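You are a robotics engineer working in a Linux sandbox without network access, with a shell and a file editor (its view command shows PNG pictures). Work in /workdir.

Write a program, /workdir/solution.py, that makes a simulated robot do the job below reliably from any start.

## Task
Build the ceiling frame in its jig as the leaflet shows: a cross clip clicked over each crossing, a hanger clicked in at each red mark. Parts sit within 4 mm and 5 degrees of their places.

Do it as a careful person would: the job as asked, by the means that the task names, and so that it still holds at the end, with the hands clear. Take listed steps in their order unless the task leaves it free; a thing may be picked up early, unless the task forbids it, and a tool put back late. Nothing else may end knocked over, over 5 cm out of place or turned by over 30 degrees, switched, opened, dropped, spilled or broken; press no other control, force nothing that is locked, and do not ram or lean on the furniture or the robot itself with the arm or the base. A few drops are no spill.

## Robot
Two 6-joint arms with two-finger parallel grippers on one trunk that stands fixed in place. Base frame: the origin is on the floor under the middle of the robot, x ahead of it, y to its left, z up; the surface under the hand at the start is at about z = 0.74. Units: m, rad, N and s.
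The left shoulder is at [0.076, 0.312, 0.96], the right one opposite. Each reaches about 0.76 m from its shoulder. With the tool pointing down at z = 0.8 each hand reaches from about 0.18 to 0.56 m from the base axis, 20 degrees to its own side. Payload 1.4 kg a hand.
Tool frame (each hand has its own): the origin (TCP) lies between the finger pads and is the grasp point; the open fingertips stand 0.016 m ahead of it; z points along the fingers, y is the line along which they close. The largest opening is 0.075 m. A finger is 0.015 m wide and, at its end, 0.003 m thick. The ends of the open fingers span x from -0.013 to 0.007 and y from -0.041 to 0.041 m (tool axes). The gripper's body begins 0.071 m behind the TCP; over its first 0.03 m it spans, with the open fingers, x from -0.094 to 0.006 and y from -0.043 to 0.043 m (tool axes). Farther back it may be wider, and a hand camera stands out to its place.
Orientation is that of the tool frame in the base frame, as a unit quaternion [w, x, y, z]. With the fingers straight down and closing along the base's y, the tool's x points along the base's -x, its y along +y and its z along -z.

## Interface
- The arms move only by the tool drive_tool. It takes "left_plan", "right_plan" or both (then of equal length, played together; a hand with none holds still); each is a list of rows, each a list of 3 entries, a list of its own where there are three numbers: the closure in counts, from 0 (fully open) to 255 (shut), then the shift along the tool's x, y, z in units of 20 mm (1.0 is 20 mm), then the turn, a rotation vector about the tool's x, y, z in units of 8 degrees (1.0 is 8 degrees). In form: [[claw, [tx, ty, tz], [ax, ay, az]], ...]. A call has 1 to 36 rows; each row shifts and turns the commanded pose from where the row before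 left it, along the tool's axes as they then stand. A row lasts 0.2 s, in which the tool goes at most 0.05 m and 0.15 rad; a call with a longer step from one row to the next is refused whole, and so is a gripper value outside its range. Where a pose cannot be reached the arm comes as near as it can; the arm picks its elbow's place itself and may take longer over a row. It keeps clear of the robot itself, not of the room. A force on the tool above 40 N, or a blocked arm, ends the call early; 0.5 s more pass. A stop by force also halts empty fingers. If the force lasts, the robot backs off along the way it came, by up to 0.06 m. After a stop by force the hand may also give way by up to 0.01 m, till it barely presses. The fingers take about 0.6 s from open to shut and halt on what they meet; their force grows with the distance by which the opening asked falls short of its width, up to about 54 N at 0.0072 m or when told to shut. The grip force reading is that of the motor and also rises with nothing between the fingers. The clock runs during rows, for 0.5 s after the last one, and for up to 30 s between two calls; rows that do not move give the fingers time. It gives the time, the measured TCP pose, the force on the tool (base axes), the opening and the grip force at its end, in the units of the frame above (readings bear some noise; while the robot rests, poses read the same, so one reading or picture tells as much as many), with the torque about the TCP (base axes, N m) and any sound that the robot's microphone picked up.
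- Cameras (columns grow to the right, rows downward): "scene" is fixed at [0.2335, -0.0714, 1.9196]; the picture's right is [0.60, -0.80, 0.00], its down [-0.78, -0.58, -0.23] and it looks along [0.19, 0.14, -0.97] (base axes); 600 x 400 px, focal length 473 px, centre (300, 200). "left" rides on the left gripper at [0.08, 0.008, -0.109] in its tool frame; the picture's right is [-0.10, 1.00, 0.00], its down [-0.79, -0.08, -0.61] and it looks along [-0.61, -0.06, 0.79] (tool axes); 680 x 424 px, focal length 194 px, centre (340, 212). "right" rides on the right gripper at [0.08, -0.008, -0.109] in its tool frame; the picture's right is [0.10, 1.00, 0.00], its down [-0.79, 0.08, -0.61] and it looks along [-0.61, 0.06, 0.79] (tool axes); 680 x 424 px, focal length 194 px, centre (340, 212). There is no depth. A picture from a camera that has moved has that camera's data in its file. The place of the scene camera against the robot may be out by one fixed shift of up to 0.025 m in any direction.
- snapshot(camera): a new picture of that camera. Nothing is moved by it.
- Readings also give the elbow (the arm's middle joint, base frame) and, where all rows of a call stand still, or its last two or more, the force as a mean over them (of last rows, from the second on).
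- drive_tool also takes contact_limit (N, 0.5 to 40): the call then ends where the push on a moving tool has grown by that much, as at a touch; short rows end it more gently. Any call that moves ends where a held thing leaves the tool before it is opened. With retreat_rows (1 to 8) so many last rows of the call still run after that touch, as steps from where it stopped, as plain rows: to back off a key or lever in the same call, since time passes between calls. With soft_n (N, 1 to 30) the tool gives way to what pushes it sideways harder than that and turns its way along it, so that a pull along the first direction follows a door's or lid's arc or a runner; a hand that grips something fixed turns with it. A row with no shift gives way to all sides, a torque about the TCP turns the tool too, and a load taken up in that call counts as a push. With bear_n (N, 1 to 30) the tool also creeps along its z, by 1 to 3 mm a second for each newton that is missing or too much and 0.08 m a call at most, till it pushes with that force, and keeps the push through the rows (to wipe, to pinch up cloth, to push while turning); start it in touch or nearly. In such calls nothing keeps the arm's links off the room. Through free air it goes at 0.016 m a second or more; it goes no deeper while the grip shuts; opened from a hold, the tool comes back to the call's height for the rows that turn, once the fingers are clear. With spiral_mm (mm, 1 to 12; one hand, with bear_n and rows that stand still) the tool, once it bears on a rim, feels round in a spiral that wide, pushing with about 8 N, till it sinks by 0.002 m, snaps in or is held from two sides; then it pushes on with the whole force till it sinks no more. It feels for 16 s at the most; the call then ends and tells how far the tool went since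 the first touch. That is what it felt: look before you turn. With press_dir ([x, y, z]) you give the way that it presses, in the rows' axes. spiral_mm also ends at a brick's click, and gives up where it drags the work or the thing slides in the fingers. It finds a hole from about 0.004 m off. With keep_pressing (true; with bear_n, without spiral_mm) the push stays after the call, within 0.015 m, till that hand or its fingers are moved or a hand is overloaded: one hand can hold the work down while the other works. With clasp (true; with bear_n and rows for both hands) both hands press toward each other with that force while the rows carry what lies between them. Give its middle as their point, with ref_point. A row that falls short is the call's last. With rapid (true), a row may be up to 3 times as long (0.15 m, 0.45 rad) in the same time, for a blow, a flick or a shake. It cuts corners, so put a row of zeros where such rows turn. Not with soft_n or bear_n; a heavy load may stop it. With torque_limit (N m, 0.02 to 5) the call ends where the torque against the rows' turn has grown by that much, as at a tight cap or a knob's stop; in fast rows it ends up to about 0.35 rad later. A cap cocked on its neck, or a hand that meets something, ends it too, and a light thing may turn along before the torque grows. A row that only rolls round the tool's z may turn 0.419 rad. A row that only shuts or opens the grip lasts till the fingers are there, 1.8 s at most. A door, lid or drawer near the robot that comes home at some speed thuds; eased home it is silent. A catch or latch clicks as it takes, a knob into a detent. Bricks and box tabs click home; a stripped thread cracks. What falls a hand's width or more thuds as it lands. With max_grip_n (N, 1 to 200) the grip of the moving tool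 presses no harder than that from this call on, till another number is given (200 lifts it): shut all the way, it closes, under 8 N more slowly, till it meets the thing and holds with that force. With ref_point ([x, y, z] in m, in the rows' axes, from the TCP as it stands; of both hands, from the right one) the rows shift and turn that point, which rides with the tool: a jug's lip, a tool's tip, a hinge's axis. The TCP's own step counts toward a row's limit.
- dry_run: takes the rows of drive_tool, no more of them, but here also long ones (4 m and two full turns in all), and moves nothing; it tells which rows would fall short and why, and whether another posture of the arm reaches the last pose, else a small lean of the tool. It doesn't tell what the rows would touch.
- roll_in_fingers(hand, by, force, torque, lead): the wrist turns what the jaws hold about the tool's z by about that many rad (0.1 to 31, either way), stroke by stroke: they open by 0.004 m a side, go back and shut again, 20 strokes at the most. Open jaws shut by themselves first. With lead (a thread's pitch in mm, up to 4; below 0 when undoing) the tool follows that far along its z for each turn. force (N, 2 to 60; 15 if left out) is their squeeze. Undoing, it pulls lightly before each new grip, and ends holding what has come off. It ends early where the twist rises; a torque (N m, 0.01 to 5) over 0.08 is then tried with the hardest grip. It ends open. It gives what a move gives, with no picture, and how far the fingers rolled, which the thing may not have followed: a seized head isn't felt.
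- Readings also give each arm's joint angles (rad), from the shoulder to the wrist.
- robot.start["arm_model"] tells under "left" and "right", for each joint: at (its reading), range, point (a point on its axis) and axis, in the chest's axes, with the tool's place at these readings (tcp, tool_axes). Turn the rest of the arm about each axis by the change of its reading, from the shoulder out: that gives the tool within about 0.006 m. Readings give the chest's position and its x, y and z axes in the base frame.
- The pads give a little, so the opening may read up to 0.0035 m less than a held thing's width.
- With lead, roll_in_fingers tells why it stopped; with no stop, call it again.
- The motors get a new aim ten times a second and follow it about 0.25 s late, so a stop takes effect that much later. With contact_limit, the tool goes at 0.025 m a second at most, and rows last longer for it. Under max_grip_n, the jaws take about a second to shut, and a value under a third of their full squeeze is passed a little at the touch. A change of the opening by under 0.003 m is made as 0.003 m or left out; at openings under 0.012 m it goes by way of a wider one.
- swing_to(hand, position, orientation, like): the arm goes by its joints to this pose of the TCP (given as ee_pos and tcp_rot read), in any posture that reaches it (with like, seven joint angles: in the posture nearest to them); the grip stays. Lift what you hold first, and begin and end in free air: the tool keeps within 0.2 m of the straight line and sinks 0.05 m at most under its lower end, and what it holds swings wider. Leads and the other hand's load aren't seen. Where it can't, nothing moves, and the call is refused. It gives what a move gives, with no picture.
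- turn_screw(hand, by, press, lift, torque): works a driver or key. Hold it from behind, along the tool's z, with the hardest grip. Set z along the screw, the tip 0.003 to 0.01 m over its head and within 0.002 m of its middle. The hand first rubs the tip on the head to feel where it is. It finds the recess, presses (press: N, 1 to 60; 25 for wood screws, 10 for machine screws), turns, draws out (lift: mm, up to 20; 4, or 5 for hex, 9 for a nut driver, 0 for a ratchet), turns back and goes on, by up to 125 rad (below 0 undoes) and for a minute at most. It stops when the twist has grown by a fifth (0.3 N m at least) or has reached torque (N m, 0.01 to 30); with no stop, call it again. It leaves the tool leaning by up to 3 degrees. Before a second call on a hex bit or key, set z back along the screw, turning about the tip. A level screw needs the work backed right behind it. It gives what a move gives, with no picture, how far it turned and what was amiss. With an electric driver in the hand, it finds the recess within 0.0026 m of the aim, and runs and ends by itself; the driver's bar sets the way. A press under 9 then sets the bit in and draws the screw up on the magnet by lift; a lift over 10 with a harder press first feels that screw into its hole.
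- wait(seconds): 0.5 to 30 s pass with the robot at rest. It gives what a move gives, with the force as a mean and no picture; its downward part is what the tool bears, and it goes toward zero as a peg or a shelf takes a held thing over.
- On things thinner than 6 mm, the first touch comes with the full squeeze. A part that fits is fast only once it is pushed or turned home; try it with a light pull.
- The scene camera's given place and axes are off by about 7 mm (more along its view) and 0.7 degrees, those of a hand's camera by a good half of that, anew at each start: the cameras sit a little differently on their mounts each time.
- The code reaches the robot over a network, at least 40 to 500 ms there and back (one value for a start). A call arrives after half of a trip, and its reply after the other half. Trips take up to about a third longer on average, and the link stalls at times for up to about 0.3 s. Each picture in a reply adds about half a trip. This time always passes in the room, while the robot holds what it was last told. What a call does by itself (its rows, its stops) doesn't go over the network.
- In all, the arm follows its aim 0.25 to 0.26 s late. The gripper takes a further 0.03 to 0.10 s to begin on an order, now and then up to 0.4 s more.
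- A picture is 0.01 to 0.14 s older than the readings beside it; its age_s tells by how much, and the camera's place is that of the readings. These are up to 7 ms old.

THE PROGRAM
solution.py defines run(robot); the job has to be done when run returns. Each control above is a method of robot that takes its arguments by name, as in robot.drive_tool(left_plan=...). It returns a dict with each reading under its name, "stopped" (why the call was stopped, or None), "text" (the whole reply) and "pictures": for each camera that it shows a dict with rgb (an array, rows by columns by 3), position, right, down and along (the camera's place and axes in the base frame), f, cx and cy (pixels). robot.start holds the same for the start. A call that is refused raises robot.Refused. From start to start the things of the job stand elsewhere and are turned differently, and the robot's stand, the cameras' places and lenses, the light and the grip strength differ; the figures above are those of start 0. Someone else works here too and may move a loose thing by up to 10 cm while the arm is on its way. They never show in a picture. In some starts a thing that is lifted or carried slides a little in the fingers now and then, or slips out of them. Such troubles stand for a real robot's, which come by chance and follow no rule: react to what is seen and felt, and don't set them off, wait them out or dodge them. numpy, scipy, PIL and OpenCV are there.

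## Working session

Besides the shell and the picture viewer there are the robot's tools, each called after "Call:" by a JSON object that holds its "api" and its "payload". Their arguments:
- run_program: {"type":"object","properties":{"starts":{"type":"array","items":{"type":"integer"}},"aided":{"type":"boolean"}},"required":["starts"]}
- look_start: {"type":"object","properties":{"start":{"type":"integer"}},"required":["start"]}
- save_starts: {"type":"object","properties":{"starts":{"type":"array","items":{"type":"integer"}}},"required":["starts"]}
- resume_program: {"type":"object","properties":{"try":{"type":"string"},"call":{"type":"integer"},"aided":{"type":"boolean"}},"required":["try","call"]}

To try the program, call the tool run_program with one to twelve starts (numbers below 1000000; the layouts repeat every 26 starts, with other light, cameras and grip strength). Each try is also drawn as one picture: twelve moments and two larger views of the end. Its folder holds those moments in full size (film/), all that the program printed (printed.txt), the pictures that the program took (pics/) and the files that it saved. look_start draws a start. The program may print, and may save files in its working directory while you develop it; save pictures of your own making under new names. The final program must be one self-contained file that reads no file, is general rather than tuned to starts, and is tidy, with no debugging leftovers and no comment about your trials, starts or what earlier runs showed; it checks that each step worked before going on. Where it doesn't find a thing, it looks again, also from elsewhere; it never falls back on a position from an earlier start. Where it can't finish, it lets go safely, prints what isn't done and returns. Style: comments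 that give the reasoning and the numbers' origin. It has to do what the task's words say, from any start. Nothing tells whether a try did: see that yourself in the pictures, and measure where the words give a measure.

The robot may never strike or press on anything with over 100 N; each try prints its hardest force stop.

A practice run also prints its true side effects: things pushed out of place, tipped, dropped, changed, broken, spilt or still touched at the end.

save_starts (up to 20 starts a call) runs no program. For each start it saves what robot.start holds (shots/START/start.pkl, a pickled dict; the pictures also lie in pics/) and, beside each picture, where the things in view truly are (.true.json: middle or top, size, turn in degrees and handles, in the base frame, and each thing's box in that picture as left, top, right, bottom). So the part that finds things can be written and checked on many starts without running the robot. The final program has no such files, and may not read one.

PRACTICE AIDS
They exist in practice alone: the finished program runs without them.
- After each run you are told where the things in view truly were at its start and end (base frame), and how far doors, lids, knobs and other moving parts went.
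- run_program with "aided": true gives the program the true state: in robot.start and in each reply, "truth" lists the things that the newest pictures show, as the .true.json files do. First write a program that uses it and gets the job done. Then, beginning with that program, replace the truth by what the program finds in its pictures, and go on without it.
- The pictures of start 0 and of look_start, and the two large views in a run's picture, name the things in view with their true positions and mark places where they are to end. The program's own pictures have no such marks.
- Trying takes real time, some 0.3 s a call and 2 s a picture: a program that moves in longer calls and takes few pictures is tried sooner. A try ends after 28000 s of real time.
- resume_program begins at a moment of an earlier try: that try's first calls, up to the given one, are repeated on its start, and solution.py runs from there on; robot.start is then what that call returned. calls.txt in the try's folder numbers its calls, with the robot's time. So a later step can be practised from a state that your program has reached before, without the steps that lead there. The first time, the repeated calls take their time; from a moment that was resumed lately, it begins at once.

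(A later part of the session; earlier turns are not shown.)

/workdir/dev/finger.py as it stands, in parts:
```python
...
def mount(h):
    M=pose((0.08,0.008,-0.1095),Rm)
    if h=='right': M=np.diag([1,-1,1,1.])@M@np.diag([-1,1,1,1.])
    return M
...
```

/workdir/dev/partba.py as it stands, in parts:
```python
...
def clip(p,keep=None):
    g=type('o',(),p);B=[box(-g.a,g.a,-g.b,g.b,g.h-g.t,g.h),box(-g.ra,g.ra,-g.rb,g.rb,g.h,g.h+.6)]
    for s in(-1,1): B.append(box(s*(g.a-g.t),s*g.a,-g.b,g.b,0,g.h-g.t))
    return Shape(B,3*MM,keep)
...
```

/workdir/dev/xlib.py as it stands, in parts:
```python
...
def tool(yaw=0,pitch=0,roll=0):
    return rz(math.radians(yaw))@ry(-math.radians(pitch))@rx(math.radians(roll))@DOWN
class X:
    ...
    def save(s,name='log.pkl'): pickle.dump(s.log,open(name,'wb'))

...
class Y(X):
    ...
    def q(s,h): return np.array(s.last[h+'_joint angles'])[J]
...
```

```bash
mkdir -p /workdir/src && cd /workdir && cat > src/a_geometry.py <<'E'
import math

import cv2
import numpy as np
from scipy.spatial import ConvexHull
from scipy.spatial.transform import Rotation

MM = 1e-3
DEG = math.pi / 180
TABLE = 0.74                      # height of the table top
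UP = np.array([0.0, 0.0, 1.0])
RNG = np.random.default_rng(0)


# ---------------------------------------------------------------------------------------------
# Poses: 4 x 4 matrices. Every helper also takes stacks of them.
# ---------------------------------------------------------------------------------------------

def rot(vec):
    return Rotation.from_rotvec(vec).as_matrix()


def rotvec(R):
    return Rotation.from_matrix(R).as_rotvec()


def about(axis, angle):
    """Rotation by angle about the x (0), y (1) or z (2) axis."""
    angle = np.asarray(angle, float)
    i, j = (axis + 1) % 3, (axis + 2) % 3
    R = np.zeros(angle.shape + (3, 3))
    R[..., axis, axis] = 1
    R[..., i, i] = R[..., j, j] = np.cos(angle)
    R[..., j, i] = np.sin(angle)
    R[..., i, j] = -np.sin(angle)
    return R


def pose(p=(0, 0, 0), R=np.eye(3)):
    p = np.asarray(p, float)
    T = np.zeros(np.broadcast_shapes(p.shape[:-1], R.shape[:-2]) + (4, 4))
    T[..., :3, :3], T[..., :3, 3], T[..., 3, 3] = R, p, 1
    return T


def inv(T):
    Rt = np.swapaxes(T[..., :3, :3], -1, -2)
    return pose(-(Rt @ T[..., :3, 3:])[..., 0], Rt)


def carry(T, P):
    """Points P (n x 3), given in the frame T, in the frame that T is given in."""
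    return P @ np.swapaxes(T[..., :3, :3], -1, -2) + T[..., None, :3, 3]


def nudge(T, d):
    """T shifted by d[:3] and turned by d[3:] about its own origin, both in world axes."""
    d = np.asarray(d, float)
    return pose(T[..., :3, 3] + d[..., :3], rot(d[..., 3:]) @ T[..., :3, :3])


def gap(A, B):
    """The nudge that takes B to A."""
    turn = rotvec(A[..., :3, :3] @ np.swapaxes(B[..., :3, :3], -1, -2))
    return np.concatenate([A[..., :3, 3] - B[..., :3, 3], turn], -1)


def raised(T, height):
    return pose(height * UP) @ T


def norm(v):
    return np.linalg.norm(v, axis=-1)


def spread(shift_mm, turn_deg, axes=np.eye(3), lever=np.zeros(3)):
    """Matrix L such that L @ (six unit normal numbers) is a likely error of a pose.

    The standard deviations hold along the given axes; lever leads from the centre of the
    turns to the pose's origin."""
    shift = axes * (np.ones(3) * shift_mm * MM)
    turn = axes * (np.ones(3) * turn_deg * DEG)
    return np.block([[shift, np.cross(turn.T, lever).T], [np.zeros((3, 3)), turn]])


def tool_axes(yaw, pitch=0.0):
    """Fingers down, leaning by pitch (degrees) towards the compass direction yaw."""
    return about(2, np.multiply(yaw, DEG)) @ about(1, math.pi - np.multiply(pitch, DEG))
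E
cat > src/b_models.py <<'E'


# ---------------------------------------------------------------------------------------------
# Shapes of the things, in mm, as measured in close hand-camera pictures.
# ---------------------------------------------------------------------------------------------

def mirrored(items):
    """Boxes or segments (two corners each), completed by their mirror images in x and y."""
    out = {}
    for a, b in items:
        for m in ((1, 1, 1), (-1, 1, 1), (1, -1, 1), (-1, -1, 1)):
            ends = np.array([a, b], float) * m
            out.setdefault(tuple(np.sort(ends, 0).ravel()), ends * MM)
    return np.array(list(out.values()))


def box_edges(lo, hi):
    edges = []
    for a in range(3):
        for i in (lo, hi):
            for j in (lo, hi):
                ends = np.array([lo, hi], float)
                ends[:, (a + 1) % 3], ends[:, (a + 2) % 3] = i[(a + 1) % 3], j[(a + 2) % 3]
                edges.append(ends)
    return edges


def sample(segments, step):
    """Points along segments, and the direction of the segment at each."""
    points, directions = [], []
    for a, b in segments:
        n = max(1, round(norm(b - a) / step))
        points.append(a + np.outer((np.arange(n) + 0.5) / n, b - a))
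        directions.append(np.tile((b - a) / norm(b - a), (n, 1)))
    return np.concatenate(points), np.concatenate(directions)


class Shape:
    """A body made of boxes, symmetric in x and y, with the edges that pictures show of it."""

    def __init__(self, name, boxes, step, segments=None):
        self.name = name
        self.boxes = np.sort(mirrored(boxes), 1)
        self.lo, self.hi = self.boxes[:, 0].min(0), self.boxes[:, 1].max(0)
        self.middle = (self.lo + self.hi) / 2
        if segments is None:
            P, D = sample([e for box in self.boxes for e in box_edges(*box)], step * MM)
            # At a real edge one or three of the four quarters around it are solid.
            u, v = np.roll(D, 1, 1) * 0.2 * MM, np.roll(D, 2, 1) * 0.2 * MM
            solid = sum(self.distance(P + i * u + j * v) == 0 for i in (-1, 1) for j in (-1, 1))
            self.points, self.directions = P[solid % 2 == 1], D[solid % 2 == 1]
        else:
            self.points, self.directions = sample(mirrored(segments), step * MM)

    def distance(self, P):
        """Distance of points from the body, 0 inside it."""
        P = P[..., None, :]
        out = np.maximum(np.maximum(self.boxes[:, 0] - P, P - self.boxes[:, 1]), 0)
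        return np.sqrt((out * out).sum(-1).min(-1))

    def hides(self, eye, P):
        """Whether the body is in the line of sight from eye to each point."""
        ray = P - eye
        ray[np.abs(ray) < 1e-9] = 1e-9
        a = (self.boxes[:, 0] + 0.05 * MM - eye) / ray[:, None]
        b = (self.boxes[:, 1] - 0.05 * MM - eye) / ray[:, None]
        enter, leave = np.minimum(a, b).max(2), np.maximum(a, b).min(2)
        return ((enter < leave) & (leave > 0) & (enter < 1 - 0.3 * MM / norm(ray)[:, None])).any(1)


def channel(name, half, marks=()):
    """C profile, 47 x 18, along x, open side up. The origin is under the middle of its floor."""
    boxes = [((-half, -23.5, 0), (half, 23.5, 1)), ((-half, 22.5, 0), (half, 23.5, 18)),
             ((-half, 18.3, 17), (half, 23.5, 18))]
    edges = [((-half, y, z), (half, y, z)) for y, z in ((23.5, 18), (18.3, 18), (23.5, 0), (8, 1.3))]
    edges += [((half, -23.5, 1), (half, 23.5, 1)), ((half, 23.5, 0), (half, 23.5, 18)),
              ((half, 18.3, 18), (half, 23.5, 18))]
    for x in marks:               # the ends of the red marks on the lips, and the tabs on the floor
        for side in (-1, 1):
            edges += [((x + side * 15.3, 18.3, 18), (x + side * 15.3, 23.5, 18)),
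                      ((x + side * 22.5, -5, 6), (x + side * 22.5, 5, 6)),
                      ((x + side * 16.5, -5, 1), (x + side * 16.5, 5, 1))]
    return Shape(name, boxes, 3, edges)


PLATE = 11.6                      # top of the jig's plate
PITCH, GAUGE, MARK = 125, 60, 62.5  # short slots at y = 0, +-125; long at x = +-60; red marks at +-62.5
JIG = Shape("jig", [
    ((-139.8, -189.2, 0), (139.8, 189.2, PLATE)),
    ((121.1, -164.5, PLATE), (136.7, 164.5, 21.3)),
    ((GAUGE - 36.9, 170.9, PLATE), (GAUGE + 36.9, 186.4, 39.7)),
    *[((100.4, y + s * 25.2, PLATE), (121.1, y + s * 37.6, 21.3)) for y in (0, PITCH) for s in (-1, 1)],
    *[((GAUGE + s * 24.5, 155.9, PLATE), (GAUGE + s * 36.9, 170.9, 39.7)) for s in (-1, 1)]], 5)
SHORT = channel("short channel", 120)
LONG = channel("long channel", 170, [MARK])
CLIP = Shape("clip", [((-26, -18, 28.8), (26, 18, 30)), ((24.8, -18, 0), (26, 18, 30))], 2, [
    ((-26, 18, 30), (26, 18, 30)), ((26, -18, 30), (26, 18, 30)), ((26, 18, 0), (26, 18, 30)),
    ((26, -18, 0), (26, 18, 0)), ((24.8, 18, 0), (24.8, 18, 28.8)), ((24.8, -18, 0), (24.8, 18, 0)),
    ((-15.8, 3.2, 30.3), (15.8, 3.2, 30.3)), ((15.8, -3.2, 30.3), (15.8, 3.2, 30.3))])
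HANGER = Shape("hanger", [((-16, -18, 0), (16, 18, 21.2)), ((-7, -6, 21.2), (7, 6, 105))], 2.5)

# A finger, in the tool frame; y counts outward from its pad. Its front face lies at x = 6.5.
FINGER_OUTER = np.array([(6.5, -0.1, 15), (6.5, 2.7, 6), (6.5, 4.3, -4), (6.5, 6.7, -16),
                         (6.5, 14.4, -34), (6.5, 21, -50)])
FINGER_BACK = np.array([(-2, 0, 15), (-13, 0, 6), (-24, 0, -10), (-37, 0, -30)])
FINGER_END = np.array([(6.5, 0.5, 10.8), (6.5, 2.5, 10.8)])
# The same as two convex pieces, a millimetre too large, for what a finger hides.
FINGER_PLANES = [ConvexHull(np.array(corners) * MM).equations for corners in (
    [(7.5, 0, 13), (7.5, 3.5, 13), (-3, 0, 17), (-3, 3, 17), (-15, 0, 6), (-30, 0, -16),
     (7.5, 0, -16), (7.5, 8, -16)],
    [(7.5, 0, -16), (7.5, 8, -16), (-30, 0, -16), (7.5, 0, -65), (7.5, 28, -65), (-70, 0, -65)])]
# Where the gripper's body covers a hand camera's picture (pixels).
BODY_OUTLINE = np.array([(180, 284), (500, 284), (500, 312), (462, 347), (462, 424), (222, 424),
                         (222, 347), (180, 312)])


def on_fingers(points_mm, opening):
    """Points given for one finger, placed on both."""
    P = np.asarray(points_mm) * MM + (0, opening / 2, 0)
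    return np.concatenate([P, P * (1, -1, 1)])


class Fingers:
    """The outline of both fingers as the hand's camera sees it."""
    name = "fingers"

    def __init__(self, opening):
        pairs = [*zip(FINGER_OUTER, FINGER_OUTER[1:]), *zip(FINGER_BACK, FINGER_BACK[1:]), *[FINGER_END] * 3]
        self.points, self.directions = sample(on_fingers(pairs, opening), 2 * MM)
E
cat > src/c_vision.py <<'E'


# ---------------------------------------------------------------------------------------------
# Vision: a known shape is laid over the edges in a picture.
# ---------------------------------------------------------------------------------------------

class Picture:
    """A hand camera's picture, with the best known pose of the camera and the tool."""
    BINS = 12                     # edge directions that are told apart

    def __init__(self, shot, tool, mount, opening):
        self.rgb, self.f = shot["rgb"], shot["f"]
        self.centre = np.array([shot["cx"], shot["cy"]]) - 0.5
        self.size = np.array(self.rgb.shape[1::-1])
        self.tool, self.mount, self.opening = tool, mount, opening
        # Logarithms make an edge equally strong in light and in shade.
        g = np.log(self.rgb.astype(np.float32) + 20)
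        self.lab = cv2.GaussianBlur(np.dstack([
            g.mean(2), 2 * (g[..., 0] - g[..., 2]), 2 * g[..., 1] - g[..., 0] - g[..., 2]]), (0, 0), 0.7)
        self.body = cv2.fillPoly(np.zeros(self.rgb.shape[:2], np.uint8), [BODY_OUTLINE], 1) > 0
        self.edge_distance = self.measure_edges()

    @property
    def camera(self):
        return self.tool @ self.mount

    def measure_edges(self):
        """For each direction, every pixel's distance from the nearest edge that runs that way."""
        gx, gy = (cv2.Sobel(self.lab, cv2.CV_32F, i, 1 - i, scale=1 / 8) for i in (1, 0))
        xx, yy, xy = (gx * gx).sum(2), (gy * gy).sum(2), (gx * gy).sum(2)
        angle = 0.5 * np.arctan2(2 * xy, xx - yy)
        strength = np.sqrt((xx + yy + np.hypot(xx - yy, 2 * xy)) / 2)
        # Most pixels lie on plain surfaces, so a low percentile tells the camera's grain.
        self.faint = max(0.025, 3 * float(np.percentile(strength, 30)))
        dx, dy = ((1000 * strength * f(angle)).astype(np.int16) for f in (np.cos, np.sin))
        edge = cv2.Canny(dx, dy, 1000 * self.faint, 1500 * self.faint, L2gradient=True) > 0
        maps = []
        for k in range(self.BINS):
            fits = edge & (np.abs(np.sin(angle - k * math.pi / self.BINS)) < math.sin(15 * DEG))
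            maps.append(cv2.distanceTransform((~fits).astype(np.uint8), cv2.DIST_L2, 3))
        return np.array(maps)

    def project(self, P):
        """Pixels of world points, and whether they are in the frame and beside the gripper's body."""
        Q = carry(inv(self.camera), P)
        uv = self.centre + self.f * Q[..., :2] / np.maximum(Q[..., 2:], 1e-3)
        inside = (Q[..., 2] > 0.02) & (uv > 4).all(-1) & (uv < self.size - 5).all(-1)
        u, v = np.moveaxis(np.clip(np.rint(uv), 0, self.size - 1).astype(int), -1, 0)
        return uv, inside & ~self.body[v, u]

    def behind_fingers(self, P):
        eye, P = self.mount[:3, 3], carry(inv(self.tool), P)
        hidden = np.zeros(len(P), bool)
        for side in (1, -1):
            flip, pad = np.array([1, side, 1]), np.array([0, self.opening / 2, 0])
            start, ray = eye * flip - pad, (P - eye) * flip
            for planes in FINGER_PLANES:
                rate = ray @ planes[:, :3].T + 1e-12
                t = -(planes[:, :3] @ start + planes[:, 3]) / rate
                enter = np.where(rate < 0, t, 0).max(1)
                hidden |= enter < np.minimum(np.where(rate > 0, t, 1).min(1), 1)
        return hidden

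    def shows(self, P, bodies):
        """Which world points are in view; bodies are (shape, pose) pairs that may hide them."""
        seen = self.project(P)[1]
        seen[seen] = ~self.behind_fingers(P[seen])
        for shape, T in bodies:
            back = inv(T)
            seen[seen] = ~shape.hides((back @ self.camera)[:3, 3], carry(back, P[seen]))
        return seen

    def rate(self, P, D, poses, tolerance):
        """Quick match (0 to 1) of edge points P with directions D, for a whole stack of poses."""
        out = []
        for chunk in np.array_split((inv(self.camera) @ poses).astype(np.float32), 1 + len(poses) // 2000):
            x, y, z = np.moveaxis(chunk[:, :3, :3] @ P.T.astype(np.float32) + chunk[:, :3, 3:], 1, 0)
            a, b, c = np.moveaxis(chunk[:, :3, :3] @ D.T.astype(np.float32), 1, 0)
            z = np.maximum(z, 1e-3)
            u, v = (np.rint(self.f * w / z + o).astype(np.int32) for w, o in zip((x, y), self.centre))
            k = np.rint(np.arctan2(x * c - a * z, b * z - y * c) * (self.BINS / math.pi)).astype(np.int32)
            inside = (u >= 0) & (v >= 0) & (u < self.size[0]) & (v < self.size[1])
            d = self.edge_distance[k % self.BINS, v * inside, u * inside]
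            out.append(np.where(inside, 1 / (1 + (d / tolerance) ** 2) ** 2, 0.2).mean(1))
        return np.concatenate(out)

    def offsets(self, P, D, window):
        """For world edge points: how many pixels beside each the picture has an edge, how far that
        can be trusted, how well it matches, and how the offset changes as the point moves."""
        R = self.camera[:3, :3]
        Q, D = carry(inv(self.camera), P), D @ R
        ray = Q[:, :2] / Q[:, 2:]
        along = D[:, :2] - ray * D[:, 2:]
        along /= norm(along)[:, None] + 1e-12
        normal = along[:, ::-1] * (-1, 1)
        slope = np.c_[normal, -(normal * ray).sum(1)] * (self.f / Q[:, 2:]) @ R.T
        reach = max(3, round(2.5 * window))
        steps = np.arange(-reach - 1, reach + 1.1, 0.5)
        line = (self.centre + self.f * ray)[:, None] + steps[:, None] * normal[:, None]
        colour = sum(cv2.remap(self.lab, (line + o * along[:, None]).astype(np.float32), None,
                               cv2.INTER_LINEAR, borderMode=cv2.BORDER_REPLICATE) for o in (-1.2, 0, 1.2))
        g = norm(colour[:, 2:] - colour[:, :-2]) / 3
        before, here, after = g[:, :-2], g[:, 1:-1], g[:, 2:]
        peak = (here >= before) & (here > after)
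        place = steps[2:-2] + peak * 0.25 * (before - after) / np.minimum(before - 2 * here + after, -1e-9)
        weight = peak * here ** 2 / (here ** 2 + 0.04 ** 2) * np.exp(-0.5 * (place / window) ** 2)
        total = weight.sum(1)
        return (weight * place).sum(1) / (total + 1e-9), total / (total + 0.15), weight.max(1), slope


class Match:
    """A fitted pose. score: share of the visible edges that are there; seen: share of all edges
    that are visible; odd: distance from the expected pose in standard deviations."""

    def __init__(self, T, score=0.0, seen=0.0, odd=0.0, covariance=None):
        self.pose, self.score, self.seen, self.odd, self.covariance = T, score, seen, odd, covariance


def visible_edges(pic, shape, T, others):
    if isinstance(shape, Fingers):
        return shape.points, shape.directions
    seen = pic.shows(carry(T, shape.points), [(shape, T), *others])
    return shape.points[seen], shape.directions[seen]


def refine(pic, shape, T, expected, doubt, others, windows=(2.5, 1.5, 1.0)):
    """Gauss-Newton fit of a pose to the edges near it; doubt is the spread() about expected."""
    whiten = np.linalg.inv(doubt)
    prior = whiten.T @ whiten
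    for window in windows:
        P, D = visible_edges(pic, shape, T, others)
        if len(P) < 20:
            return Match(T)
        for _ in range(3):
            arm = P @ T[:3, :3].T
            offset, trust, quality, slope = pic.offsets(arm + T[:3, 3], D @ T[:3, :3].T, window)
            J = np.c_[slope, np.cross(arm, slope)]
            H = J.T @ (J * trust[:, None]) + prior
            T = nudge(T, np.linalg.solve(H, J.T @ (trust * offset) + prior @ gap(expected, T)))
    return Match(T, quality.mean(), len(P) / len(shape.points), norm(whiten @ gap(T, expected)), np.linalg.inv(H))


def locate(pic, shape, expected, doubt, others=(), tries=1500, keep=4):
    """Finds a shape near its expected pose. Thin parts have many parallel edges, and a fit locks
    on the wrong one as readily as on the right one, so it starts from the best of many guesses."""
    P, D = visible_edges(pic, shape, expected, others)
    if len(P) < 20:
        return Match(expected)
    some = RNG.permutation(len(P))[:150]
    guesses = RNG.normal(size=(tries, 6)) * 1.3
    for tolerance, scatter in ((5, 0.4), (3, 0.15), (2, 0)):
        rating = pic.rate(P[some], D[some], nudge(expected, guesses @ doubt.T), tolerance)
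        guesses = guesses[np.argsort(0.002 * norm(guesses) ** 2 - rating)]
        if scatter:
            guesses = np.repeat(guesses[:tries // 25], 15, 0)
            guesses += RNG.normal(size=guesses.shape) * scatter
    starts, outlines = [expected], [pic.project(carry(expected, P[some]))[0]]
    for T in nudge(expected, guesses[:200] @ doubt.T):
        outline = pic.project(carry(T, P[some]))[0]
        if len(starts) <= keep and norm(np.array(outlines) - outline).mean(1).min() > 2:
            starts.append(T)
            outlines.append(outline)
    matches = [refine(pic, shape, T, expected, doubt, others) for T in starts]
    return max(matches, key=lambda m: m.score - 0.002 * m.odd ** 2)
E
cat > build.py <<'E'
import sys,glob,re
mode=sys.argv[1] if len(sys.argv)>1 else 'lib'
src=''.join(open(f).read() for f in sorted(glob.glob('/workdir/src/*.py')))
open('/workdir/dev/sol.py','w').write(src)
if mode=='final':
    out=[l for l in src.split('\n') if '#DEV' not in l]
    open('/workdir/solution.py','w').write('\n'.join(out))
elif mode!='lib':
    open('/workdir/solution.py','w').write(src+'\n'+open('/workdir/dev/hooks.py').read()+'\n'+(open(mode).read() if mode!='dev' else ''))
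E
python build.py; cat > dev/t_finger.py <<'E'
import sys,pickle,time; sys.path.insert(0,'/workdir/dev')
from sol import *
from finger import mount
np.set_printoptions(precision=2,suppress=True,linewidth=170)
E_=[]
for i in range(26):
    s=pickle.load(open(f'shots/{i}/start.pkl','rb'))
    for h in('left','right'):
        t=time.time();M=mount(h);pic=Picture(s['pictures'][h],np.eye(4),M,0.0749);t1=time.time()
        m=locate(pic,Fingers(0.0749),np.eye(4),spread((2.5,2.5,4.5),0.25,M[:3,:3],-M[:3,3]))
        e=gap(M,inv(m.pose)@M); e=np.r_[M[:3,:3].T@e[:3]*1000,M[:3,:3].T@e[3:]/DEG];E_.append(e)
        print(i,h,'%.2f %.1f faint %.3f'%(m.score,m.odd,pic.faint),e,'%.2f %.2f'%(t1-t,time.time()-t1))
print(np.mean(E_,0),np.std(E_,0))
E
python dev/t_finger.py
```

```text
0 left 0.94 1.7 faint 0.047 [ 1.42  0.46 -5.41  0.07  0.16  0.18] 0.06 0.04
0 right 0.95 2.7 faint 0.040 [ 4.17 -4.28 -3.31  0.12  0.17  0.12] 0.06 0.04
1 left 0.93 2.3 faint 0.039 [ 1.85 -3.46  0.04  0.24  0.25  0.22] 0.05 0.04
1 right 0.94 1.1 faint 0.046 [-1.41 -1.59  1.39  0.02 -0.05  0.13] 0.04 0.03
2 left 0.95 1.4 faint 0.037 [-2.68  1.22  0.26 -0.05 -0.09 -0.16] 0.05 0.04
2 right 0.92 1.5 faint 0.036 [ 0.2  -2.92  0.71 -0.12 -0.    0.22] 0.04 0.04
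3 left 0.94 2.2 faint 0.032 [4.54 0.66 1.05 0.03 0.26 0.16] 0.05 0.04
3 right 0.96 2.1 faint 0.044 [-0.5  -5.14 -0.92 -0.02 -0.07  0.08] 0.04 0.04
4 left 0.93 2.4 faint 0.049 [ 4.27 -2.64  1.84 -0.02  0.23  0.22] 0.04 0.04
4 right 0.94 1.8 faint 0.046 [-2.7   0.59 -1.78 -0.19 -0.    0.28] 0.05 0.03
5 left 0.93 2.8 faint 0.025 [-3.93 -5.25 -2.31  0.1  -0.06  0.17] 0.04 0.04
5 right 0.93 1.4 faint 0.050 [ 1.61 -0.75  3.18 -0.17  0.05  0.18] 0.04 0.04
6 left 0.92 2.0 faint 0.034 [ 1.6  -1.67 -6.5   0.11  0.09  0.24] 0.05 0.04
6 right 0.95 2.3 faint 0.037 [ 2.87 -4.57  2.21  0.12  0.06  0.09] 0.04 0.04
7 left 0.93 1.1 faint 0.033 [-1.41  1.62  0.86  0.13 -0.09 -0.06] 0.04 0.04
7 right 0.94 1.9 faint 0.038 [-2.37 -2.54 -4.53  0.1  -0.08 -0.14] 0.04 0.04
8 left 0.95 1.5 faint 0.039 [-3.12 -0.44  1.35 -0.02 -0.14 -0.12] 0.04 0.03
8 right 0.93 1.3 faint 0.043 [-1.72  0.93 -0.51  0.04 -0.04  0.26] 0.04 0.04
9 left 0.94 2.7 faint 0.051 [ 3.01 -2.66  8.87 -0.11  0.15  0.09] 0.04 0.04
9 right 0.92 1.8 faint 0.050 [-0.24 -1.09 -4.59 -0.34 -0.04 -0.1 ] 0.04 0.04
10 left 0.97 1.9 faint 0.048 [ 1.84 -3.68  3.89  0.1   0.03 -0.06] 0.04 0.04
10 right 0.95 2.0 faint 0.058 [-4.02  0.95  4.4  -0.01 -0.13 -0.07] 0.04 0.04
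11 left 0.93 1.9 faint 0.026 [-0.6   0.46 -7.03 -0.13 -0.06 -0.2 ] 0.04 0.04
11 right 0.92 1.9 faint 0.040 [-0.2  -1.57 -7.94 -0.05 -0.03 -0.07] 0.04 0.03
12 left 0.95 2.4 faint 0.053 [ 0.67 -1.02  9.57  0.25 -0.01 -0.07] 0.04 0.04
12 right 0.91 1.5 faint 0.055 [ 0.38  1.46  2.2  -0.01  0.14  0.3 ] 0.04 0.03
13 left 0.95 1.8 faint 0.025 [-0.92 -3.74 -2.45  0.11 -0.08 -0.14] 0.04 0.04
13 right 0.94 1.1 faint 0.031 [-0.18 -0.44 -4.6   0.05 -0.05 -0.04] 0.04 0.03
14 left 0.95 1.6 faint 0.039 [-0.67 -3.78  2.13 -0.01  0.03  0.02] 0.04 0.03
14 right 0.95 2.2 faint 0.074 [ 0.39 -2.3   8.35 -0.08  0.06  0.13] 0.04 0.03
15 left 0.94 3.7 faint 0.027 [ 0.23 -6.94  8.58  0.22  0.18  0.21] 0.04 0.04
15 right 0.93 1.3 faint 0.070 [ 0.7   0.72 -5.23 -0.08 -0.02 -0.05] 0.04 0.04
16 left 0.94 0.8 faint 0.047 [ 0.25  1.01 -3.05  0.05 -0.    0.01] 0.04 0.03
16 right 0.94 1.2 faint 0.048 [-1.97  0.25 -1.74  0.07 -0.03  0.21] 0.04 0.03
17 left 0.95 1.1 faint 0.031 [ 1.34 -0.18  1.73 -0.01  0.12  0.18] 0.04 0.04
17 right 0.93 2.7 faint 0.046 [ 5.57  1.3   2.91 -0.26  0.13  0.13] 0.04 0.04
18 left 0.93 1.5 faint 0.030 [ 0.46  1.58 -4.86 -0.14 -0.01 -0.13] 0.04 0.04
18 right 0.93 1.8 faint 0.069 [-1.48  2.18 -5.97 -0.06 -0.1  -0.1 ] 0.05 0.04
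19 left 0.91 2.3 faint 0.058 [-1.36 -4.15  4.95 -0.21 -0.1  -0.11] 0.05 0.04
19 right 0.91 1.1 faint 0.054 [-1.19 -0.49  2.06 -0.22 -0.07  0.01] 0.04 0.03
20 left 0.94 1.3 faint 0.030 [-1.97 -1.69  2.84 -0.04 -0.01 -0.07] 0.05 0.04
20 right 0.93 1.9 faint 0.062 [-0.72  0.77  1.66  0.08 -0.25 -0.38] 0.04 0.04
21 left 0.95 2.2 faint 0.041 [ 4.37  0.95  1.2  -0.09  0.03 -0.28] 0.04 0.04
21 right 0.93 1.5 faint 0.041 [-0.89 -2.1   4.53  0.15 -0.09 -0.05] 0.04 0.04
22 left 0.92 1.4 faint 0.066 [-0.63 -0.98 -5.2   0.01  0.02 -0.13] 0.04 0.04
22 right 0.92 2.3 faint 0.067 [ 1.23 -2.96 -7.46 -0.25 -0.03 -0.03] 0.05 0.04
23 left 0.95 1.0 faint 0.043 [-0.72  1.4   1.99 -0.07 -0.04 -0.12] 0.04 0.03
23 right 0.92 1.8 faint 0.052 [-2.95  2.7  -1.12 -0.11 -0.16 -0.09] 0.04 0.04
24 left 0.94 1.8 faint 0.042 [ 2.77 -1.62  4.68  0.1   0.15  0.08] 0.04 0.03
24 right 0.95 1.5 faint 0.045 [-2.21  0.52 -4.96  0.05 -0.1  -0.02] 0.04 0.04
25 left 0.92 1.8 faint 0.031 [-1.97 -3.79 -1.76 -0.    0.06  0.08] 0.05 0.04
25 right 0.86 2.1 faint 0.044 [ 0.81 -2.78  4.59 -0.14  0.03  0.33] 0.05 0.04
[ 0.04 -1.18  0.02 -0.01  0.01  0.03] [2.21 2.23 4.35 0.13 0.11 0.16]
```

```bash
cd /workdir && cat >> src/c_vision.py <<'E'


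def distinct(poses, rating, count, apart, turned):
    """The best-rated poses that differ from each other by a distance or by an angle."""
    chosen = []
    for T in poses[np.argsort(-rating)[:60 * count]]:
        if all(norm(T[:3, 3] - S[:3, 3]) > apart or np.trace(T[:3, :3].T @ S[:3, :3]) < 1 + 2 * math.cos(turned)
               for S in chosen):
            chosen.append(T)
            if len(chosen) == count:
                break
    return chosen


def grid(xs, ys, yaws, z=TABLE):
    x, y, yaw = (a.ravel() for a in np.meshgrid(xs, ys, yaws))
    return pose(np.c_[x, y, np.full_like(x, z)], about(2, yaw))


def find_jig(pic):
    """The jig, seen by an arm whose readings may still be out by 10 mm and 6 degrees."""
    places = grid(np.arange(0.26, 0.58, 0.008), np.arange(-0.2, 0.28, 0.008), np.arange(-18, 19, 3) * DEG)
    tops = np.nonzero(JIG.points[:, 2] > 20 * MM)[0]
    some = RNG.permutation(tops)[:120]
    rating = pic.rate(JIG.points[some], JIG.directions[some], places, 5)
    matches = []
    for T in distinct(places, rating, 8, 0.02, 5 * DEG):
        # The error of tilt turns the jig about the point of the table that the camera looks at.
        for _ in range(2):
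            match = locate(pic, JIG, T, spread(6, 2), keep=2)
            T = match.pose
        matches.append(match)
    return max(matches, key=lambda m: m.score * min(1, m.seen / 0.3))
E
python build.py; cat > dev/util.py <<'E'
import sys,pickle,time,json; sys.path.insert(0,'/workdir/dev')
from sol import *
from PIL import Image
np.set_printoptions(precision=2,suppress=True,linewidth=170)
def q2R(q): return Rotation.from_quat([q[1],q[2],q[3],q[0]]).as_matrix()
def overlay(pic,bodies,scale=2,others=None):
    o=cv2.resize(pic.rgb,None,fx=scale,fy=scale,interpolation=cv2.INTER_CUBIC)
    for k,(sh,T) in enumerate(bodies):
        P,D=visible_edges(pic,sh,T,[b for j,b in enumerate(bodies) if j!=k and not isinstance(b[0],Fingers)])
        if len(P)==0: continue
        uv=pic.project(carry(T,P))[0]; q=pic.offsets(carry(T,P),D@T[:3,:3].T,1.0)[2]
        for u,g in zip((uv+.5)*scale-.5,q): cv2.circle(o,(int(u[0]*16),int(u[1]*16)),int(6*scale),(0,255,0) if g>.4 else (255,0,0),-1,cv2.LINE_AA,4)
    return np.ascontiguousarray(o[::-1,::-1])
def sheet(tiles,cols,name='v/a.png'):
    H=max(t.shape[0] for t in tiles);W=max(t.shape[1] for t in tiles)
    M=np.zeros((H*((len(tiles)+cols-1)//cols),W*cols,3),np.uint8)
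    for k,t in enumerate(tiles): M[k//cols*H:k//cols*H+t.shape[0],k%cols*W:k%cols*W+t.shape[1]]=t
    Image.fromarray(M).save('/workdir/'+name)
def label(t,s):
    t=np.ascontiguousarray(t); cv2.putText(t,s,(3,14),0,.45,(0,0,0),3); cv2.putText(t,s,(3,14),0,.45,(255,255,0),1); return t
def things(i):
    th={}
    for c in('scene','left','right'):
        for t in json.load(open(f'/workdir/shots/{i}/pics/000_{c}.true.json'))['things']: th[(t['name'],tuple(t['centre']))]=t
    return list(th.values())
E
cat > dev/t_jig.py <<'E'
from util import *
from finger import mount
out={}
for i in range(26):
    s=pickle.load(open(f'shots/{i}/start.pkl','rb'))
    for h in('left','right'):
        t=time.time();M=mount(h);T=pose(s[h+'_ee_pos'],q2R(s[h+'_tcp_rot']));pic=Picture(s['pictures'][h],T,M,0.0749)
        m=find_jig(pic)
        # undo the tilt about the wrist
        w=T[:3,3]+[0,0,.17]; z=m.pose[:3,2]; E=pose(w)@pose(R=rot(np.cross(z,UP)))@pose(-w); J=E@m.pose
        print(i,h,'y %.2f sc %.2f seen %.2f'%(T[1,3],m.score,m.seen),J[:3,3]*1000,rotvec(m.pose[:3,:3])/DEG,'%.1fs'%(time.time()-t),flush=True)
        out[i,h]=(m.score,m.seen,J)
pickle.dump(out,open('dev/jigs.pkl','wb'))
E
python dev/t_jig.py
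```

```text
0 left y 0.48 sc 0.77 seen 0.49 [446.0393 128.239  748.541 ] [-0.4593  1.7841  1.0927] 2.1s
0 right y -0.12 sc 0.82 seen 0.58 [443.3516 122.8585 741.8537] [ 0.41   -0.7933 -3.5519] 2.2s
1 left y 0.12 sc 0.82 seen 0.53 [423.5673  56.3304 740.5569] [ 0.9843 -0.4479 -8.531 ] 2.1s
1 right y -0.13 sc 0.79 seen 0.59 [445.2152  63.9219 738.1677] [ 1.7586  2.2583 -0.7942] 2.2s
2 left y 0.15 sc 0.76 seen 0.48 [438.7389 119.6129 742.4469] [0.6342 0.1208 0.0663] 1.9s
2 right y -0.44 sc 0.84 seen 0.51 [458.2472 119.1478 736.6572] [ 2.4173  1.7894 -1.5538] 2.1s
3 left y 0.46 sc 0.83 seen 0.61 [322.9805  81.7382 742.3399] [ 1.3461 -2.3341 -1.0691] 2.2s
3 right y -0.46 sc 0.86 seen 0.46 [327.4975  72.8309 738.3054] [-0.5765 -1.624  -0.1574] 1.9s
4 left y 0.45 sc 0.85 seen 0.63 [392.7856  31.4315 738.6984] [ 1.9382 -1.1582  1.6169] 2.2s
4 right y -0.20 sc 0.84 seen 0.56 [382.9852  23.3588 743.8743] [-0.9465  1.3684  2.157 ] 2.2s
5 left y 0.44 sc 0.75 seen 0.56 [431.9421  26.0438 738.7519] [ 2.1086 -2.5411  1.3998] 2.0s
5 right y -0.16 sc 0.80 seen 0.59 [454.0283  14.7038 736.9222] [-0.1609  1.1109 -3.5247] 2.0s
6 left y 0.48 sc 0.67 seen 0.49 [431.5963 125.8062 744.8302] [2.4662 0.2934 0.3292] 2.0s
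6 right y -0.44 sc 0.85 seen 0.54 [451.4685 124.7235 739.2617] [-1.2334  1.1901 -1.595 ] 2.2s
7 left y 0.51 sc 0.80 seen 0.51 [371.0625 170.9395 743.9782] [ 2.0186 -1.2204 -1.7324] 2.1s
7 right y -0.41 sc 0.86 seen 0.41 [376.785  171.5887 743.477 ] [-0.7757 -0.66    0.2546] 1.8s
8 left y 0.23 sc 0.72 seen 0.55 [443.843  126.1382 739.7407] [-0.5162  1.7099  1.3281] 2.2s
8 right y -0.43 sc 0.75 seen 0.60 [445.3641 120.6472 737.6399] [-0.9004 -1.294  -1.3159] 2.3s
9 left y 0.21 sc 0.83 seen 0.57 [322.0509  77.995  734.3474] [-1.5717 -3.7778 -2.0515] 2.2s
9 right y -0.13 sc 0.74 seen 0.60 [334.8073  69.3585 743.2081] [ 2.432  -0.5432 -1.5721] 2.0s
10 left y 0.21 sc 0.82 seen 0.55 [422.8199 120.6439 736.5798] [-0.228  -3.0582 -2.2232] 2.0s
10 right y -0.44 sc 0.80 seen 0.59 [492.297 102.808 731.378] [ 3.597   1.0754 -4.6539] 2.2s
11 left y 0.44 sc 0.78 seen 0.53 [422.6733  34.0885 748.0532] [-0.0174 -4.7258  0.5696] 2.0s
11 right y -0.48 sc 0.71 seen 0.62 [435.8074  19.3253 739.8059] [-0.7528 -1.8209 -1.0541] 2.2s
12 left y 0.44 sc 0.80 seen 0.59 [383.1855  19.9412 734.0595] [ 0.9901  2.258  -1.9761] 2.1s
12 right y -0.16 sc 0.85 seen 0.60 [387.189   25.0035 740.6476] [ 1.3846 -1.7944 -1.4605] 2.2s
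13 left y 0.43 sc 0.85 seen 0.52 [356.9975 -23.9374 741.8324] [-0.2864 -1.4601 -2.6064] 2.1s
13 right y -0.50 sc 0.82 seen 0.57 [430.228  -42.9275 743.6377] [-0.3597 -0.2934 -5.8658] 2.1s
14 left y 0.44 sc 0.81 seen 0.60 [392.3131  30.8368 737.1306] [-0.4111 -1.2718  1.5008] 2.2s
14 right y -0.48 sc 0.78 seen 0.52 [423.4296  20.2735 732.7879] [ 2.5252  3.3431 -2.1824] 2.1s
15 left y 0.44 sc 0.84 seen 0.54 [337.3397  27.8864 730.1469] [ 0.9257 -1.2727  0.9279] 1.8s
15 right y -0.19 sc 0.86 seen 0.60 [334.8404  25.7254 747.3089] [ 0.796 -2.009 -2.045] 2.2s
16 left y 0.48 sc 0.77 seen 0.49 [439.2089 122.96   745.1199] [1.3088 1.8233 0.017 ] 1.9s
16 right y -0.12 sc 0.83 seen 0.60 [429.7917 121.6737 743.4986] [2.142  1.0994 2.0379] 2.1s
17 left y 0.50 sc 0.79 seen 0.51 [387.5552 175.8505 742.7995] [ 1.7659 -0.0665  0.3026] 2.0s
17 right y -0.42 sc 0.79 seen 0.36 [389.703  181.8769 738.7167] [1.0333 2.137  0.6358] 1.8s
18 left y 0.45 sc 0.81 seen 0.64 [340.8808  79.7245 746.0693] [ 0.6816 -1.6255  1.8539] 2.3s
18 right y -0.14 sc 0.76 seen 0.61 [351.5326  65.2931 746.4318] [ 0.5389  2.6599 -2.409 ] 2.3s
19 left y 0.15 sc 0.73 seen 0.56 [379.6945  73.4347 734.6897] [-1.7584 -1.4512 -1.0304] 2.0s
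19 right y -0.13 sc 0.70 seen 0.62 [368.0866  76.6738 737.947 ] [ 2.096  -3.0942  2.3093] 2.1s
20 left y 0.43 sc 0.80 seen 0.58 [428.0626 -20.5204 737.7309] [-0.3804 -2.9754  0.0295] 2.1s
20 right y -0.23 sc 0.80 seen 0.60 [461.1619 -33.4178 740.3832] [-0.3471  4.7897 -2.4769] 2.1s
21 left y 0.15 sc 0.83 seen 0.48 [432.8974 121.2809 742.8563] [-1.7653 -1.1493 -3.2578] 1.9s
21 right y -0.44 sc 0.71 seen 0.55 [432.3782 123.2377 730.4199] [ 0.1349 -0.3835  0.5229] 2.1s
22 left y 0.19 sc 0.78 seen 0.47 [341.9712  79.1704 745.5984] [-0.6546  2.8954  0.527 ] 1.8s
22 right y -0.13 sc 0.83 seen 0.60 [318.8792  80.8638 746.1432] [-1.8352 -1.0972  2.619 ] 2.1s
23 left y 0.46 sc 0.82 seen 0.62 [366.9675  72.6153 739.4303] [ 0.3371 -1.394  -2.5814] 2.1s
23 right y -0.12 sc 0.82 seen 0.62 [381.4975  75.5347 743.1101] [-0.4648 -2.0391  0.0334] 2.2s
24 left y 0.09 sc 0.73 seen 0.56 [345.9303  21.5585 736.8373] [ 3.7726  1.0997 -0.3766] 2.0s
24 right y -0.22 sc 0.86 seen 0.61 [332.7369  22.5094 745.6897] [ 0.5373 -1.1889 -0.7097] 2.1s
25 left y 0.47 sc 0.77 seen 0.58 [379.0299  69.8479 742.2909] [ 0.1342  1.6179 -1.189 ] 2.0s
25 right y -0.13 sc 0.79 seen 0.62 [386.4844  77.5079 735.4315] [-0.7576 -0.3475 -0.1119] 2.1s
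```

```bash
cd /workdir && cat > dev/t_beam.py <<'E'
from util import *
from finger import mount
L=pickle.load(open('runs/006_start7/log.pkl','rb')); Ts=pickle.load(open('dev/jig7.pkl','rb'))
Tj=pose((0.381,0.174,0.74))
tiles=[]
for k in(5,6,18,19,20,22):
    tag,cam,o,st=L[k]; pic=Picture(o['pictures'][cam],Tj@inv(Ts[k]),np.eye(4),0.0749)
    im=np.clip((pic.rgb/255.)**0.55*255,0,255).astype(np.uint8).copy()
    for (x,z,c) in((0.14,0.89,(255,0,0)),(0.14,0.85,(0,255,0)),(0.17,0.74,(0,0,255))):
        P=np.c_[np.full(60,x),np.linspace(-.45,.45,60),np.full(60,z)]
        uv,ok=pic.project(P)
        for u in uv[ok]: cv2.circle(im,(int(u[0]),int(u[1])),1,c,-1)
    tiles.append(label(im[::-1,::-1],str(k)))
sheet(tiles,2)
for i in range(26):
    for t in things(i):
        if 'leaf' in t['name']: print(i,t)
E
python dev/t_beam.py; python - <<'E'
import pickle,json
s=pickle.load(open('/workdir/shots/7/start.pkl','rb')); print(s['text'][:1500])
E
cat runs/006_start7/printed.txt | tail -22 | cut -c1-250
```

```text
9 {'name': 'leaflet', 'centre': [0.72, 0.047, 0.873], 'size': [0.42, 0.193, 0.265], 'yaw': -90.0, 'tilt': 0, 'foot_top_z': [0.74, 1.005], 'box': [312, 247, 491, 406]}
22 {'name': 'leaflet', 'centre': [0.708, 0.042, 0.873], 'size': [0.42, 0.193, 0.265], 'yaw': -87.0, 'tilt': 0, 'foot_top_z': [0.74, 1.005], 'box': [312, 252, 517, 407]}
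t: 0.0
left_ee_pos: [0.2162, 0.5096, 1.0]
left_tcp_rot: [0.001, -0.001, 1.0, 0.005]
left_force: [-0.3, 0.4, 0.3]
left_torque: [0.01, 0.02, -0.02]
left_opening: 0.0749
left_gripper_force: 0.1
left_joint angles: [-0.805, 0.061, 0.0, 1.682, 1.389, 1.578, -0.803]
left_elbow: [0.0849, 0.3261, 1.224]
right_ee_pos: [0.2946, -0.4066, 0.9667]
right_tcp_rot: [-0.002, 0.001, 1.0, -0.006]
right_force: [-0.2, 0.3, -0.8]
right_torque: [0.0, 0.03, 0.02]
right_opening: 0.0749
right_gripper_force: 0.0
right_joint angles: [-0.36, 0.101, 0.0, 1.773, 1.269, 1.583, -0.358]
right_elbow: [0.104, -0.3159, 1.2231]
chest position: [0.0002, -0.0, 0.9601]
chest axes: [[1.0, 0.0004, 0.0], [-0.0004, 1.0, 0.0], [0.0, 0.0, 1.0]]
left_ee_pos: [0.3003, 0.4498, 0.9514]
left_tcp_rot: [0.001, 0.0, 1.0, 0.0]
left_force: [-0.3, 0.3, 1.8]
left_torque: [0.03, -0.01, 0.0]
left_opening: 0.0749
left_gripper_force: 0.0
left_joint angles: [-0.485, 0.19, 0.0, 1.73, 1.22, 1.569, -0.485]
left_elbow: [0.122, 0.3329, 1.219]
right_ee_pos: [0.7238, -0.4504, 0.8152]
right_tcp_rot: [0.617, 0.071, 0.782, -0.057]
right_force: [1.5, -0.6, 1.8]
right_torque: [0.09, 0.29, -0.05]
right_opening: 0.0
right_gripper_force: 32.4
right_joint angles: [-0.234, 1.138, 0.0, 1.344, -0.677, 1.518, -0.014]
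right_elbow: [0.313, -0.36, 1.0709]
right joints allow a turn about the tool's z of: [2.094, -1.92]
chest position: [0.0002, -0.0, 0.9601]
chest axes: [[1.0, 0.0, 0.0], [0.0, 1.0, 0.0], [0.0, 0.0, 1.0]]
stopped in row 2 (right hand): the force on the tool changed by as much as was asked; the commanded pose now lies on the row's line, as far along as the tool got
right t 135.7 cmd [ 0.6  -0.3   0.95] err mm [ 2.2 -3.2 -0.7] deg [ 0.2007 -0.0546 -0.1593] F [3.4, 0.0, 0.2] q [-0.007, 0.476, 0.0, 1.564, 0.23, 1.566, 0.0] op 0.0 None []
time 151.8977346420288
```

View /workdir/v/a.png

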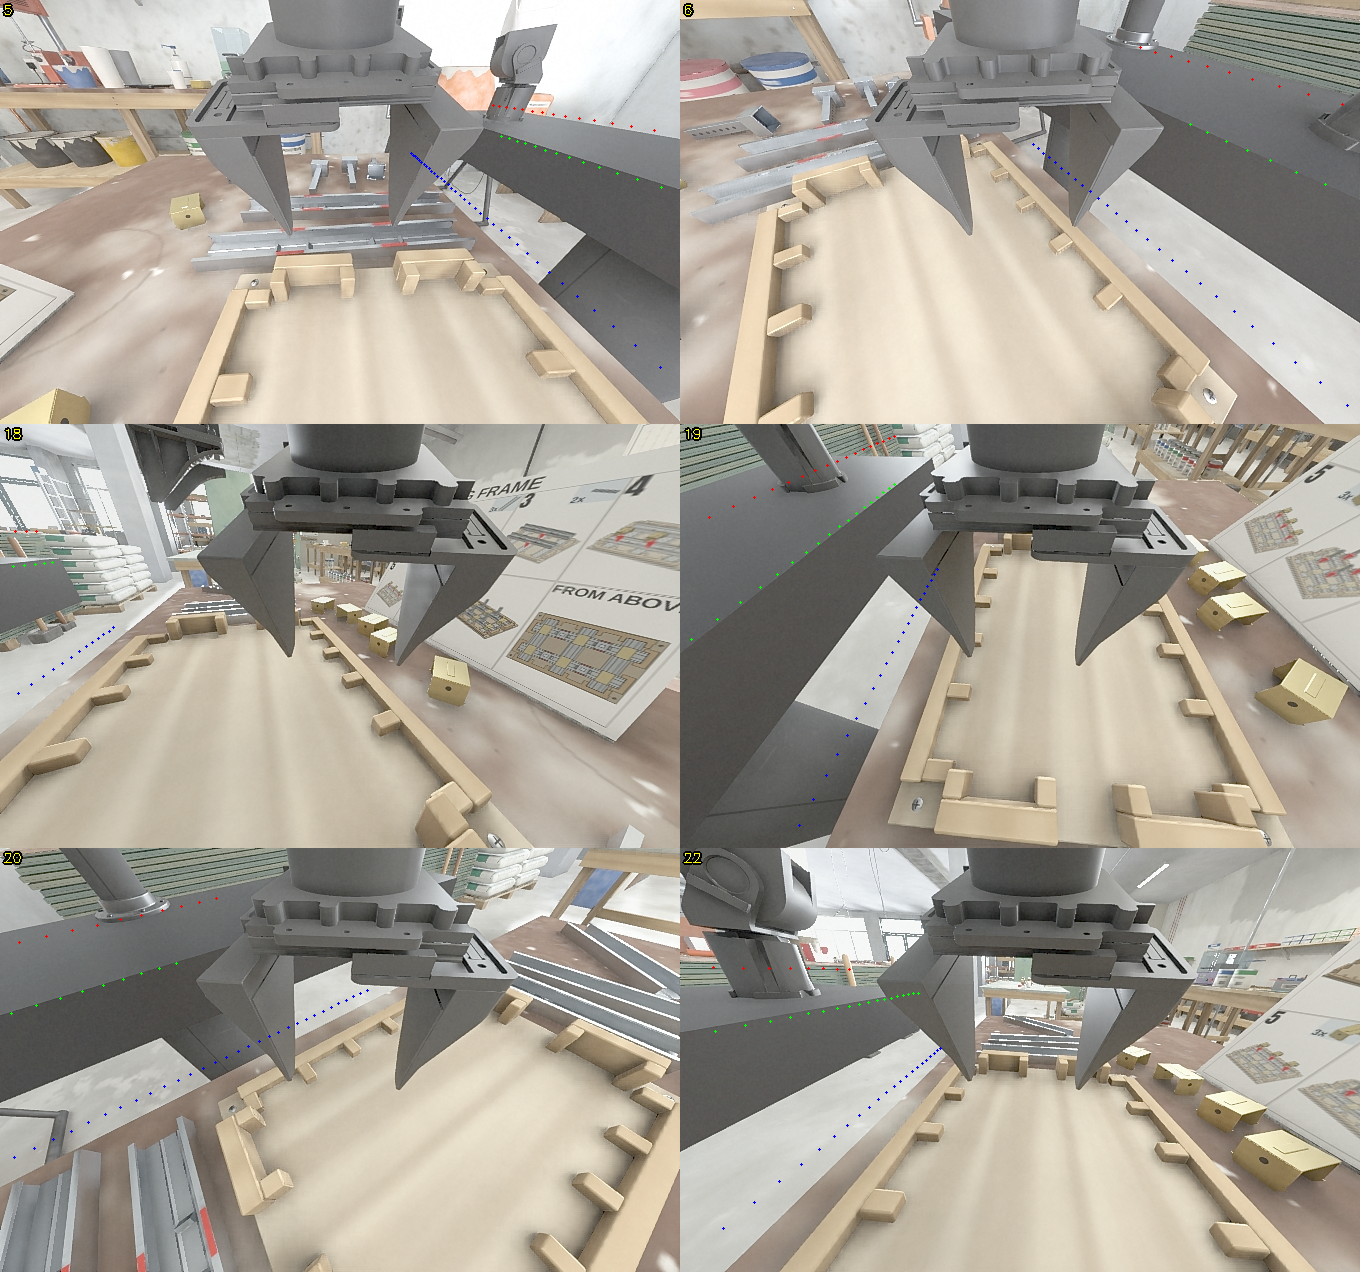

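```bash
cd /workdir && cat > dev/t_leaf.py <<'E'
from util import *
from finger import mount
L=pickle.load(open('runs/005_start22/log.pkl','rb'))
tiles=[]
for k in(0,2,13,14):
    tag,cam,o,st=L[k]; T=pose(st[cam+'_ee_pos'],q2R(st[cam+'_tcp_rot'])); pic=Picture(o['pictures'][cam],T,mount(cam),0.0749)
    best=None
    for Ln in(280,290,297,305,315):
      sh=Shape('leaflet',[((-Ln/2,-210,-5),(Ln/2,210,0))],6,[((-Ln/2,210,0),(Ln/2,210,0)),((Ln/2,-210,0),(Ln/2,210,0))])
      for lean in(20,25,30):
        E=pose((0.708,0.042,0.74),about(2,3*DEG))@pose((-0.0965,0,0),about(1,-(90-lean)*DEG))@pose((Ln/2*MM,0,0))
        m=locate(pic,sh,E,spread(10,2.5),tries=3000)
        if best is None or m.score>best[0].score: best=(m,sh,Ln)
    m,sh,Ln=best; print(k,Ln,m.score,m.seen,'lean',np.degrees(np.arcsin(m.pose[2,2])),carry(m.pose,np.array([[-Ln/2*MM,0,0],[Ln/2*MM,0,0]])).ravel()*1000)
    tiles.append(overlay(pic,[(sh,m.pose)],1.2))
L=pickle.load(open('runs/006_start7/log.pkl','rb')); Ts=pickle.load(open('dev/jig7.pkl','rb'));Tj=pose((0.381,0.174,0.74))
for k in(18,22,2,19):
    tag,cam,o,st=L[k]; pic=Picture(o['pictures'][cam],Tj@inv(Ts[k])@inv(mount(cam)),mount(cam),0.0749);Ln=297;best=None
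    sh=Shape('leaflet',[((-Ln/2,-210,-5),(Ln/2,210,0))],6,[((-Ln/2,210,0),(Ln/2,210,0)),((Ln/2,-210,0),(Ln/2,210,0))])
    for lean in(20,25,30):
        E=pose((0.381+.38,0.174-.03,0.74))@pose((-0.0965,0,0),about(1,-(90-lean)*DEG))@pose((Ln/2*MM,0,0))
        m=locate(pic,sh,E,spread((20,20,1),(.2,2,3),lever=E[:3,0]*Ln/2*MM),tries=5000)
        if best is None or m.score>best.score: best=m
    m=best;print(k,Ln,m.score,m.seen,'lean',np.degrees(np.arcsin(m.pose[2,2])),carry(m.pose,np.array([[-Ln/2*MM,0,0],[Ln/2*MM,0,0]])).ravel()*1000)
    tiles.append(overlay(pic,[(sh,m.pose)],1.2))
sheet(tiles[:2]+tiles[3:7],2)
E
python dev/t_leaf.py
```

```text
0 305 0.7309733219978853 0.43388429752066116 lean 29.430374762018992 [ 608.2898   33.0498  740.5581  757.5008   53.6493 1005.7688]
2 290 0.7354878440232608 0.4364406779661017 lean 28.752275876712723 [ 617.4806   41.5191  747.2374  756.9478   55.7477 1001.1004]
13 315 0.7383078375825296 0.4016393442622951 lean 32.581753709664866 [ 600.7242   36.5995  744.7532  770.0399   46.8955 1010.1796]
14 297 0.7658352181531423 0.5916666666666667 lean 31.96509877466688 [604.3993  39.0243 740.1977 761.5194  45.0167 992.1627]
18 297 0.6195081826200033 0.45416666666666666 lean 33.720275930942776 [699.2033 157.5057 740.8814 863.9435 164.2776 987.9114]
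22 297 0.8176121609608614 0.32083333333333336 lean 29.289651958604452 [ 697.3148  224.2419  741.0069  842.612   225.1762 1000.0375]
2 297 0.9577246497615384 0.10833333333333334 lean 29.624577318691927 [692.5265 187.4264 739.9445 839.2549 192.3638 998.1215]
19 297 0.8408148176545487 0.325 lean 29.457924689945816 [676.9153 205.5367 740.363  822.9494 208.2836 998.966 ]
```

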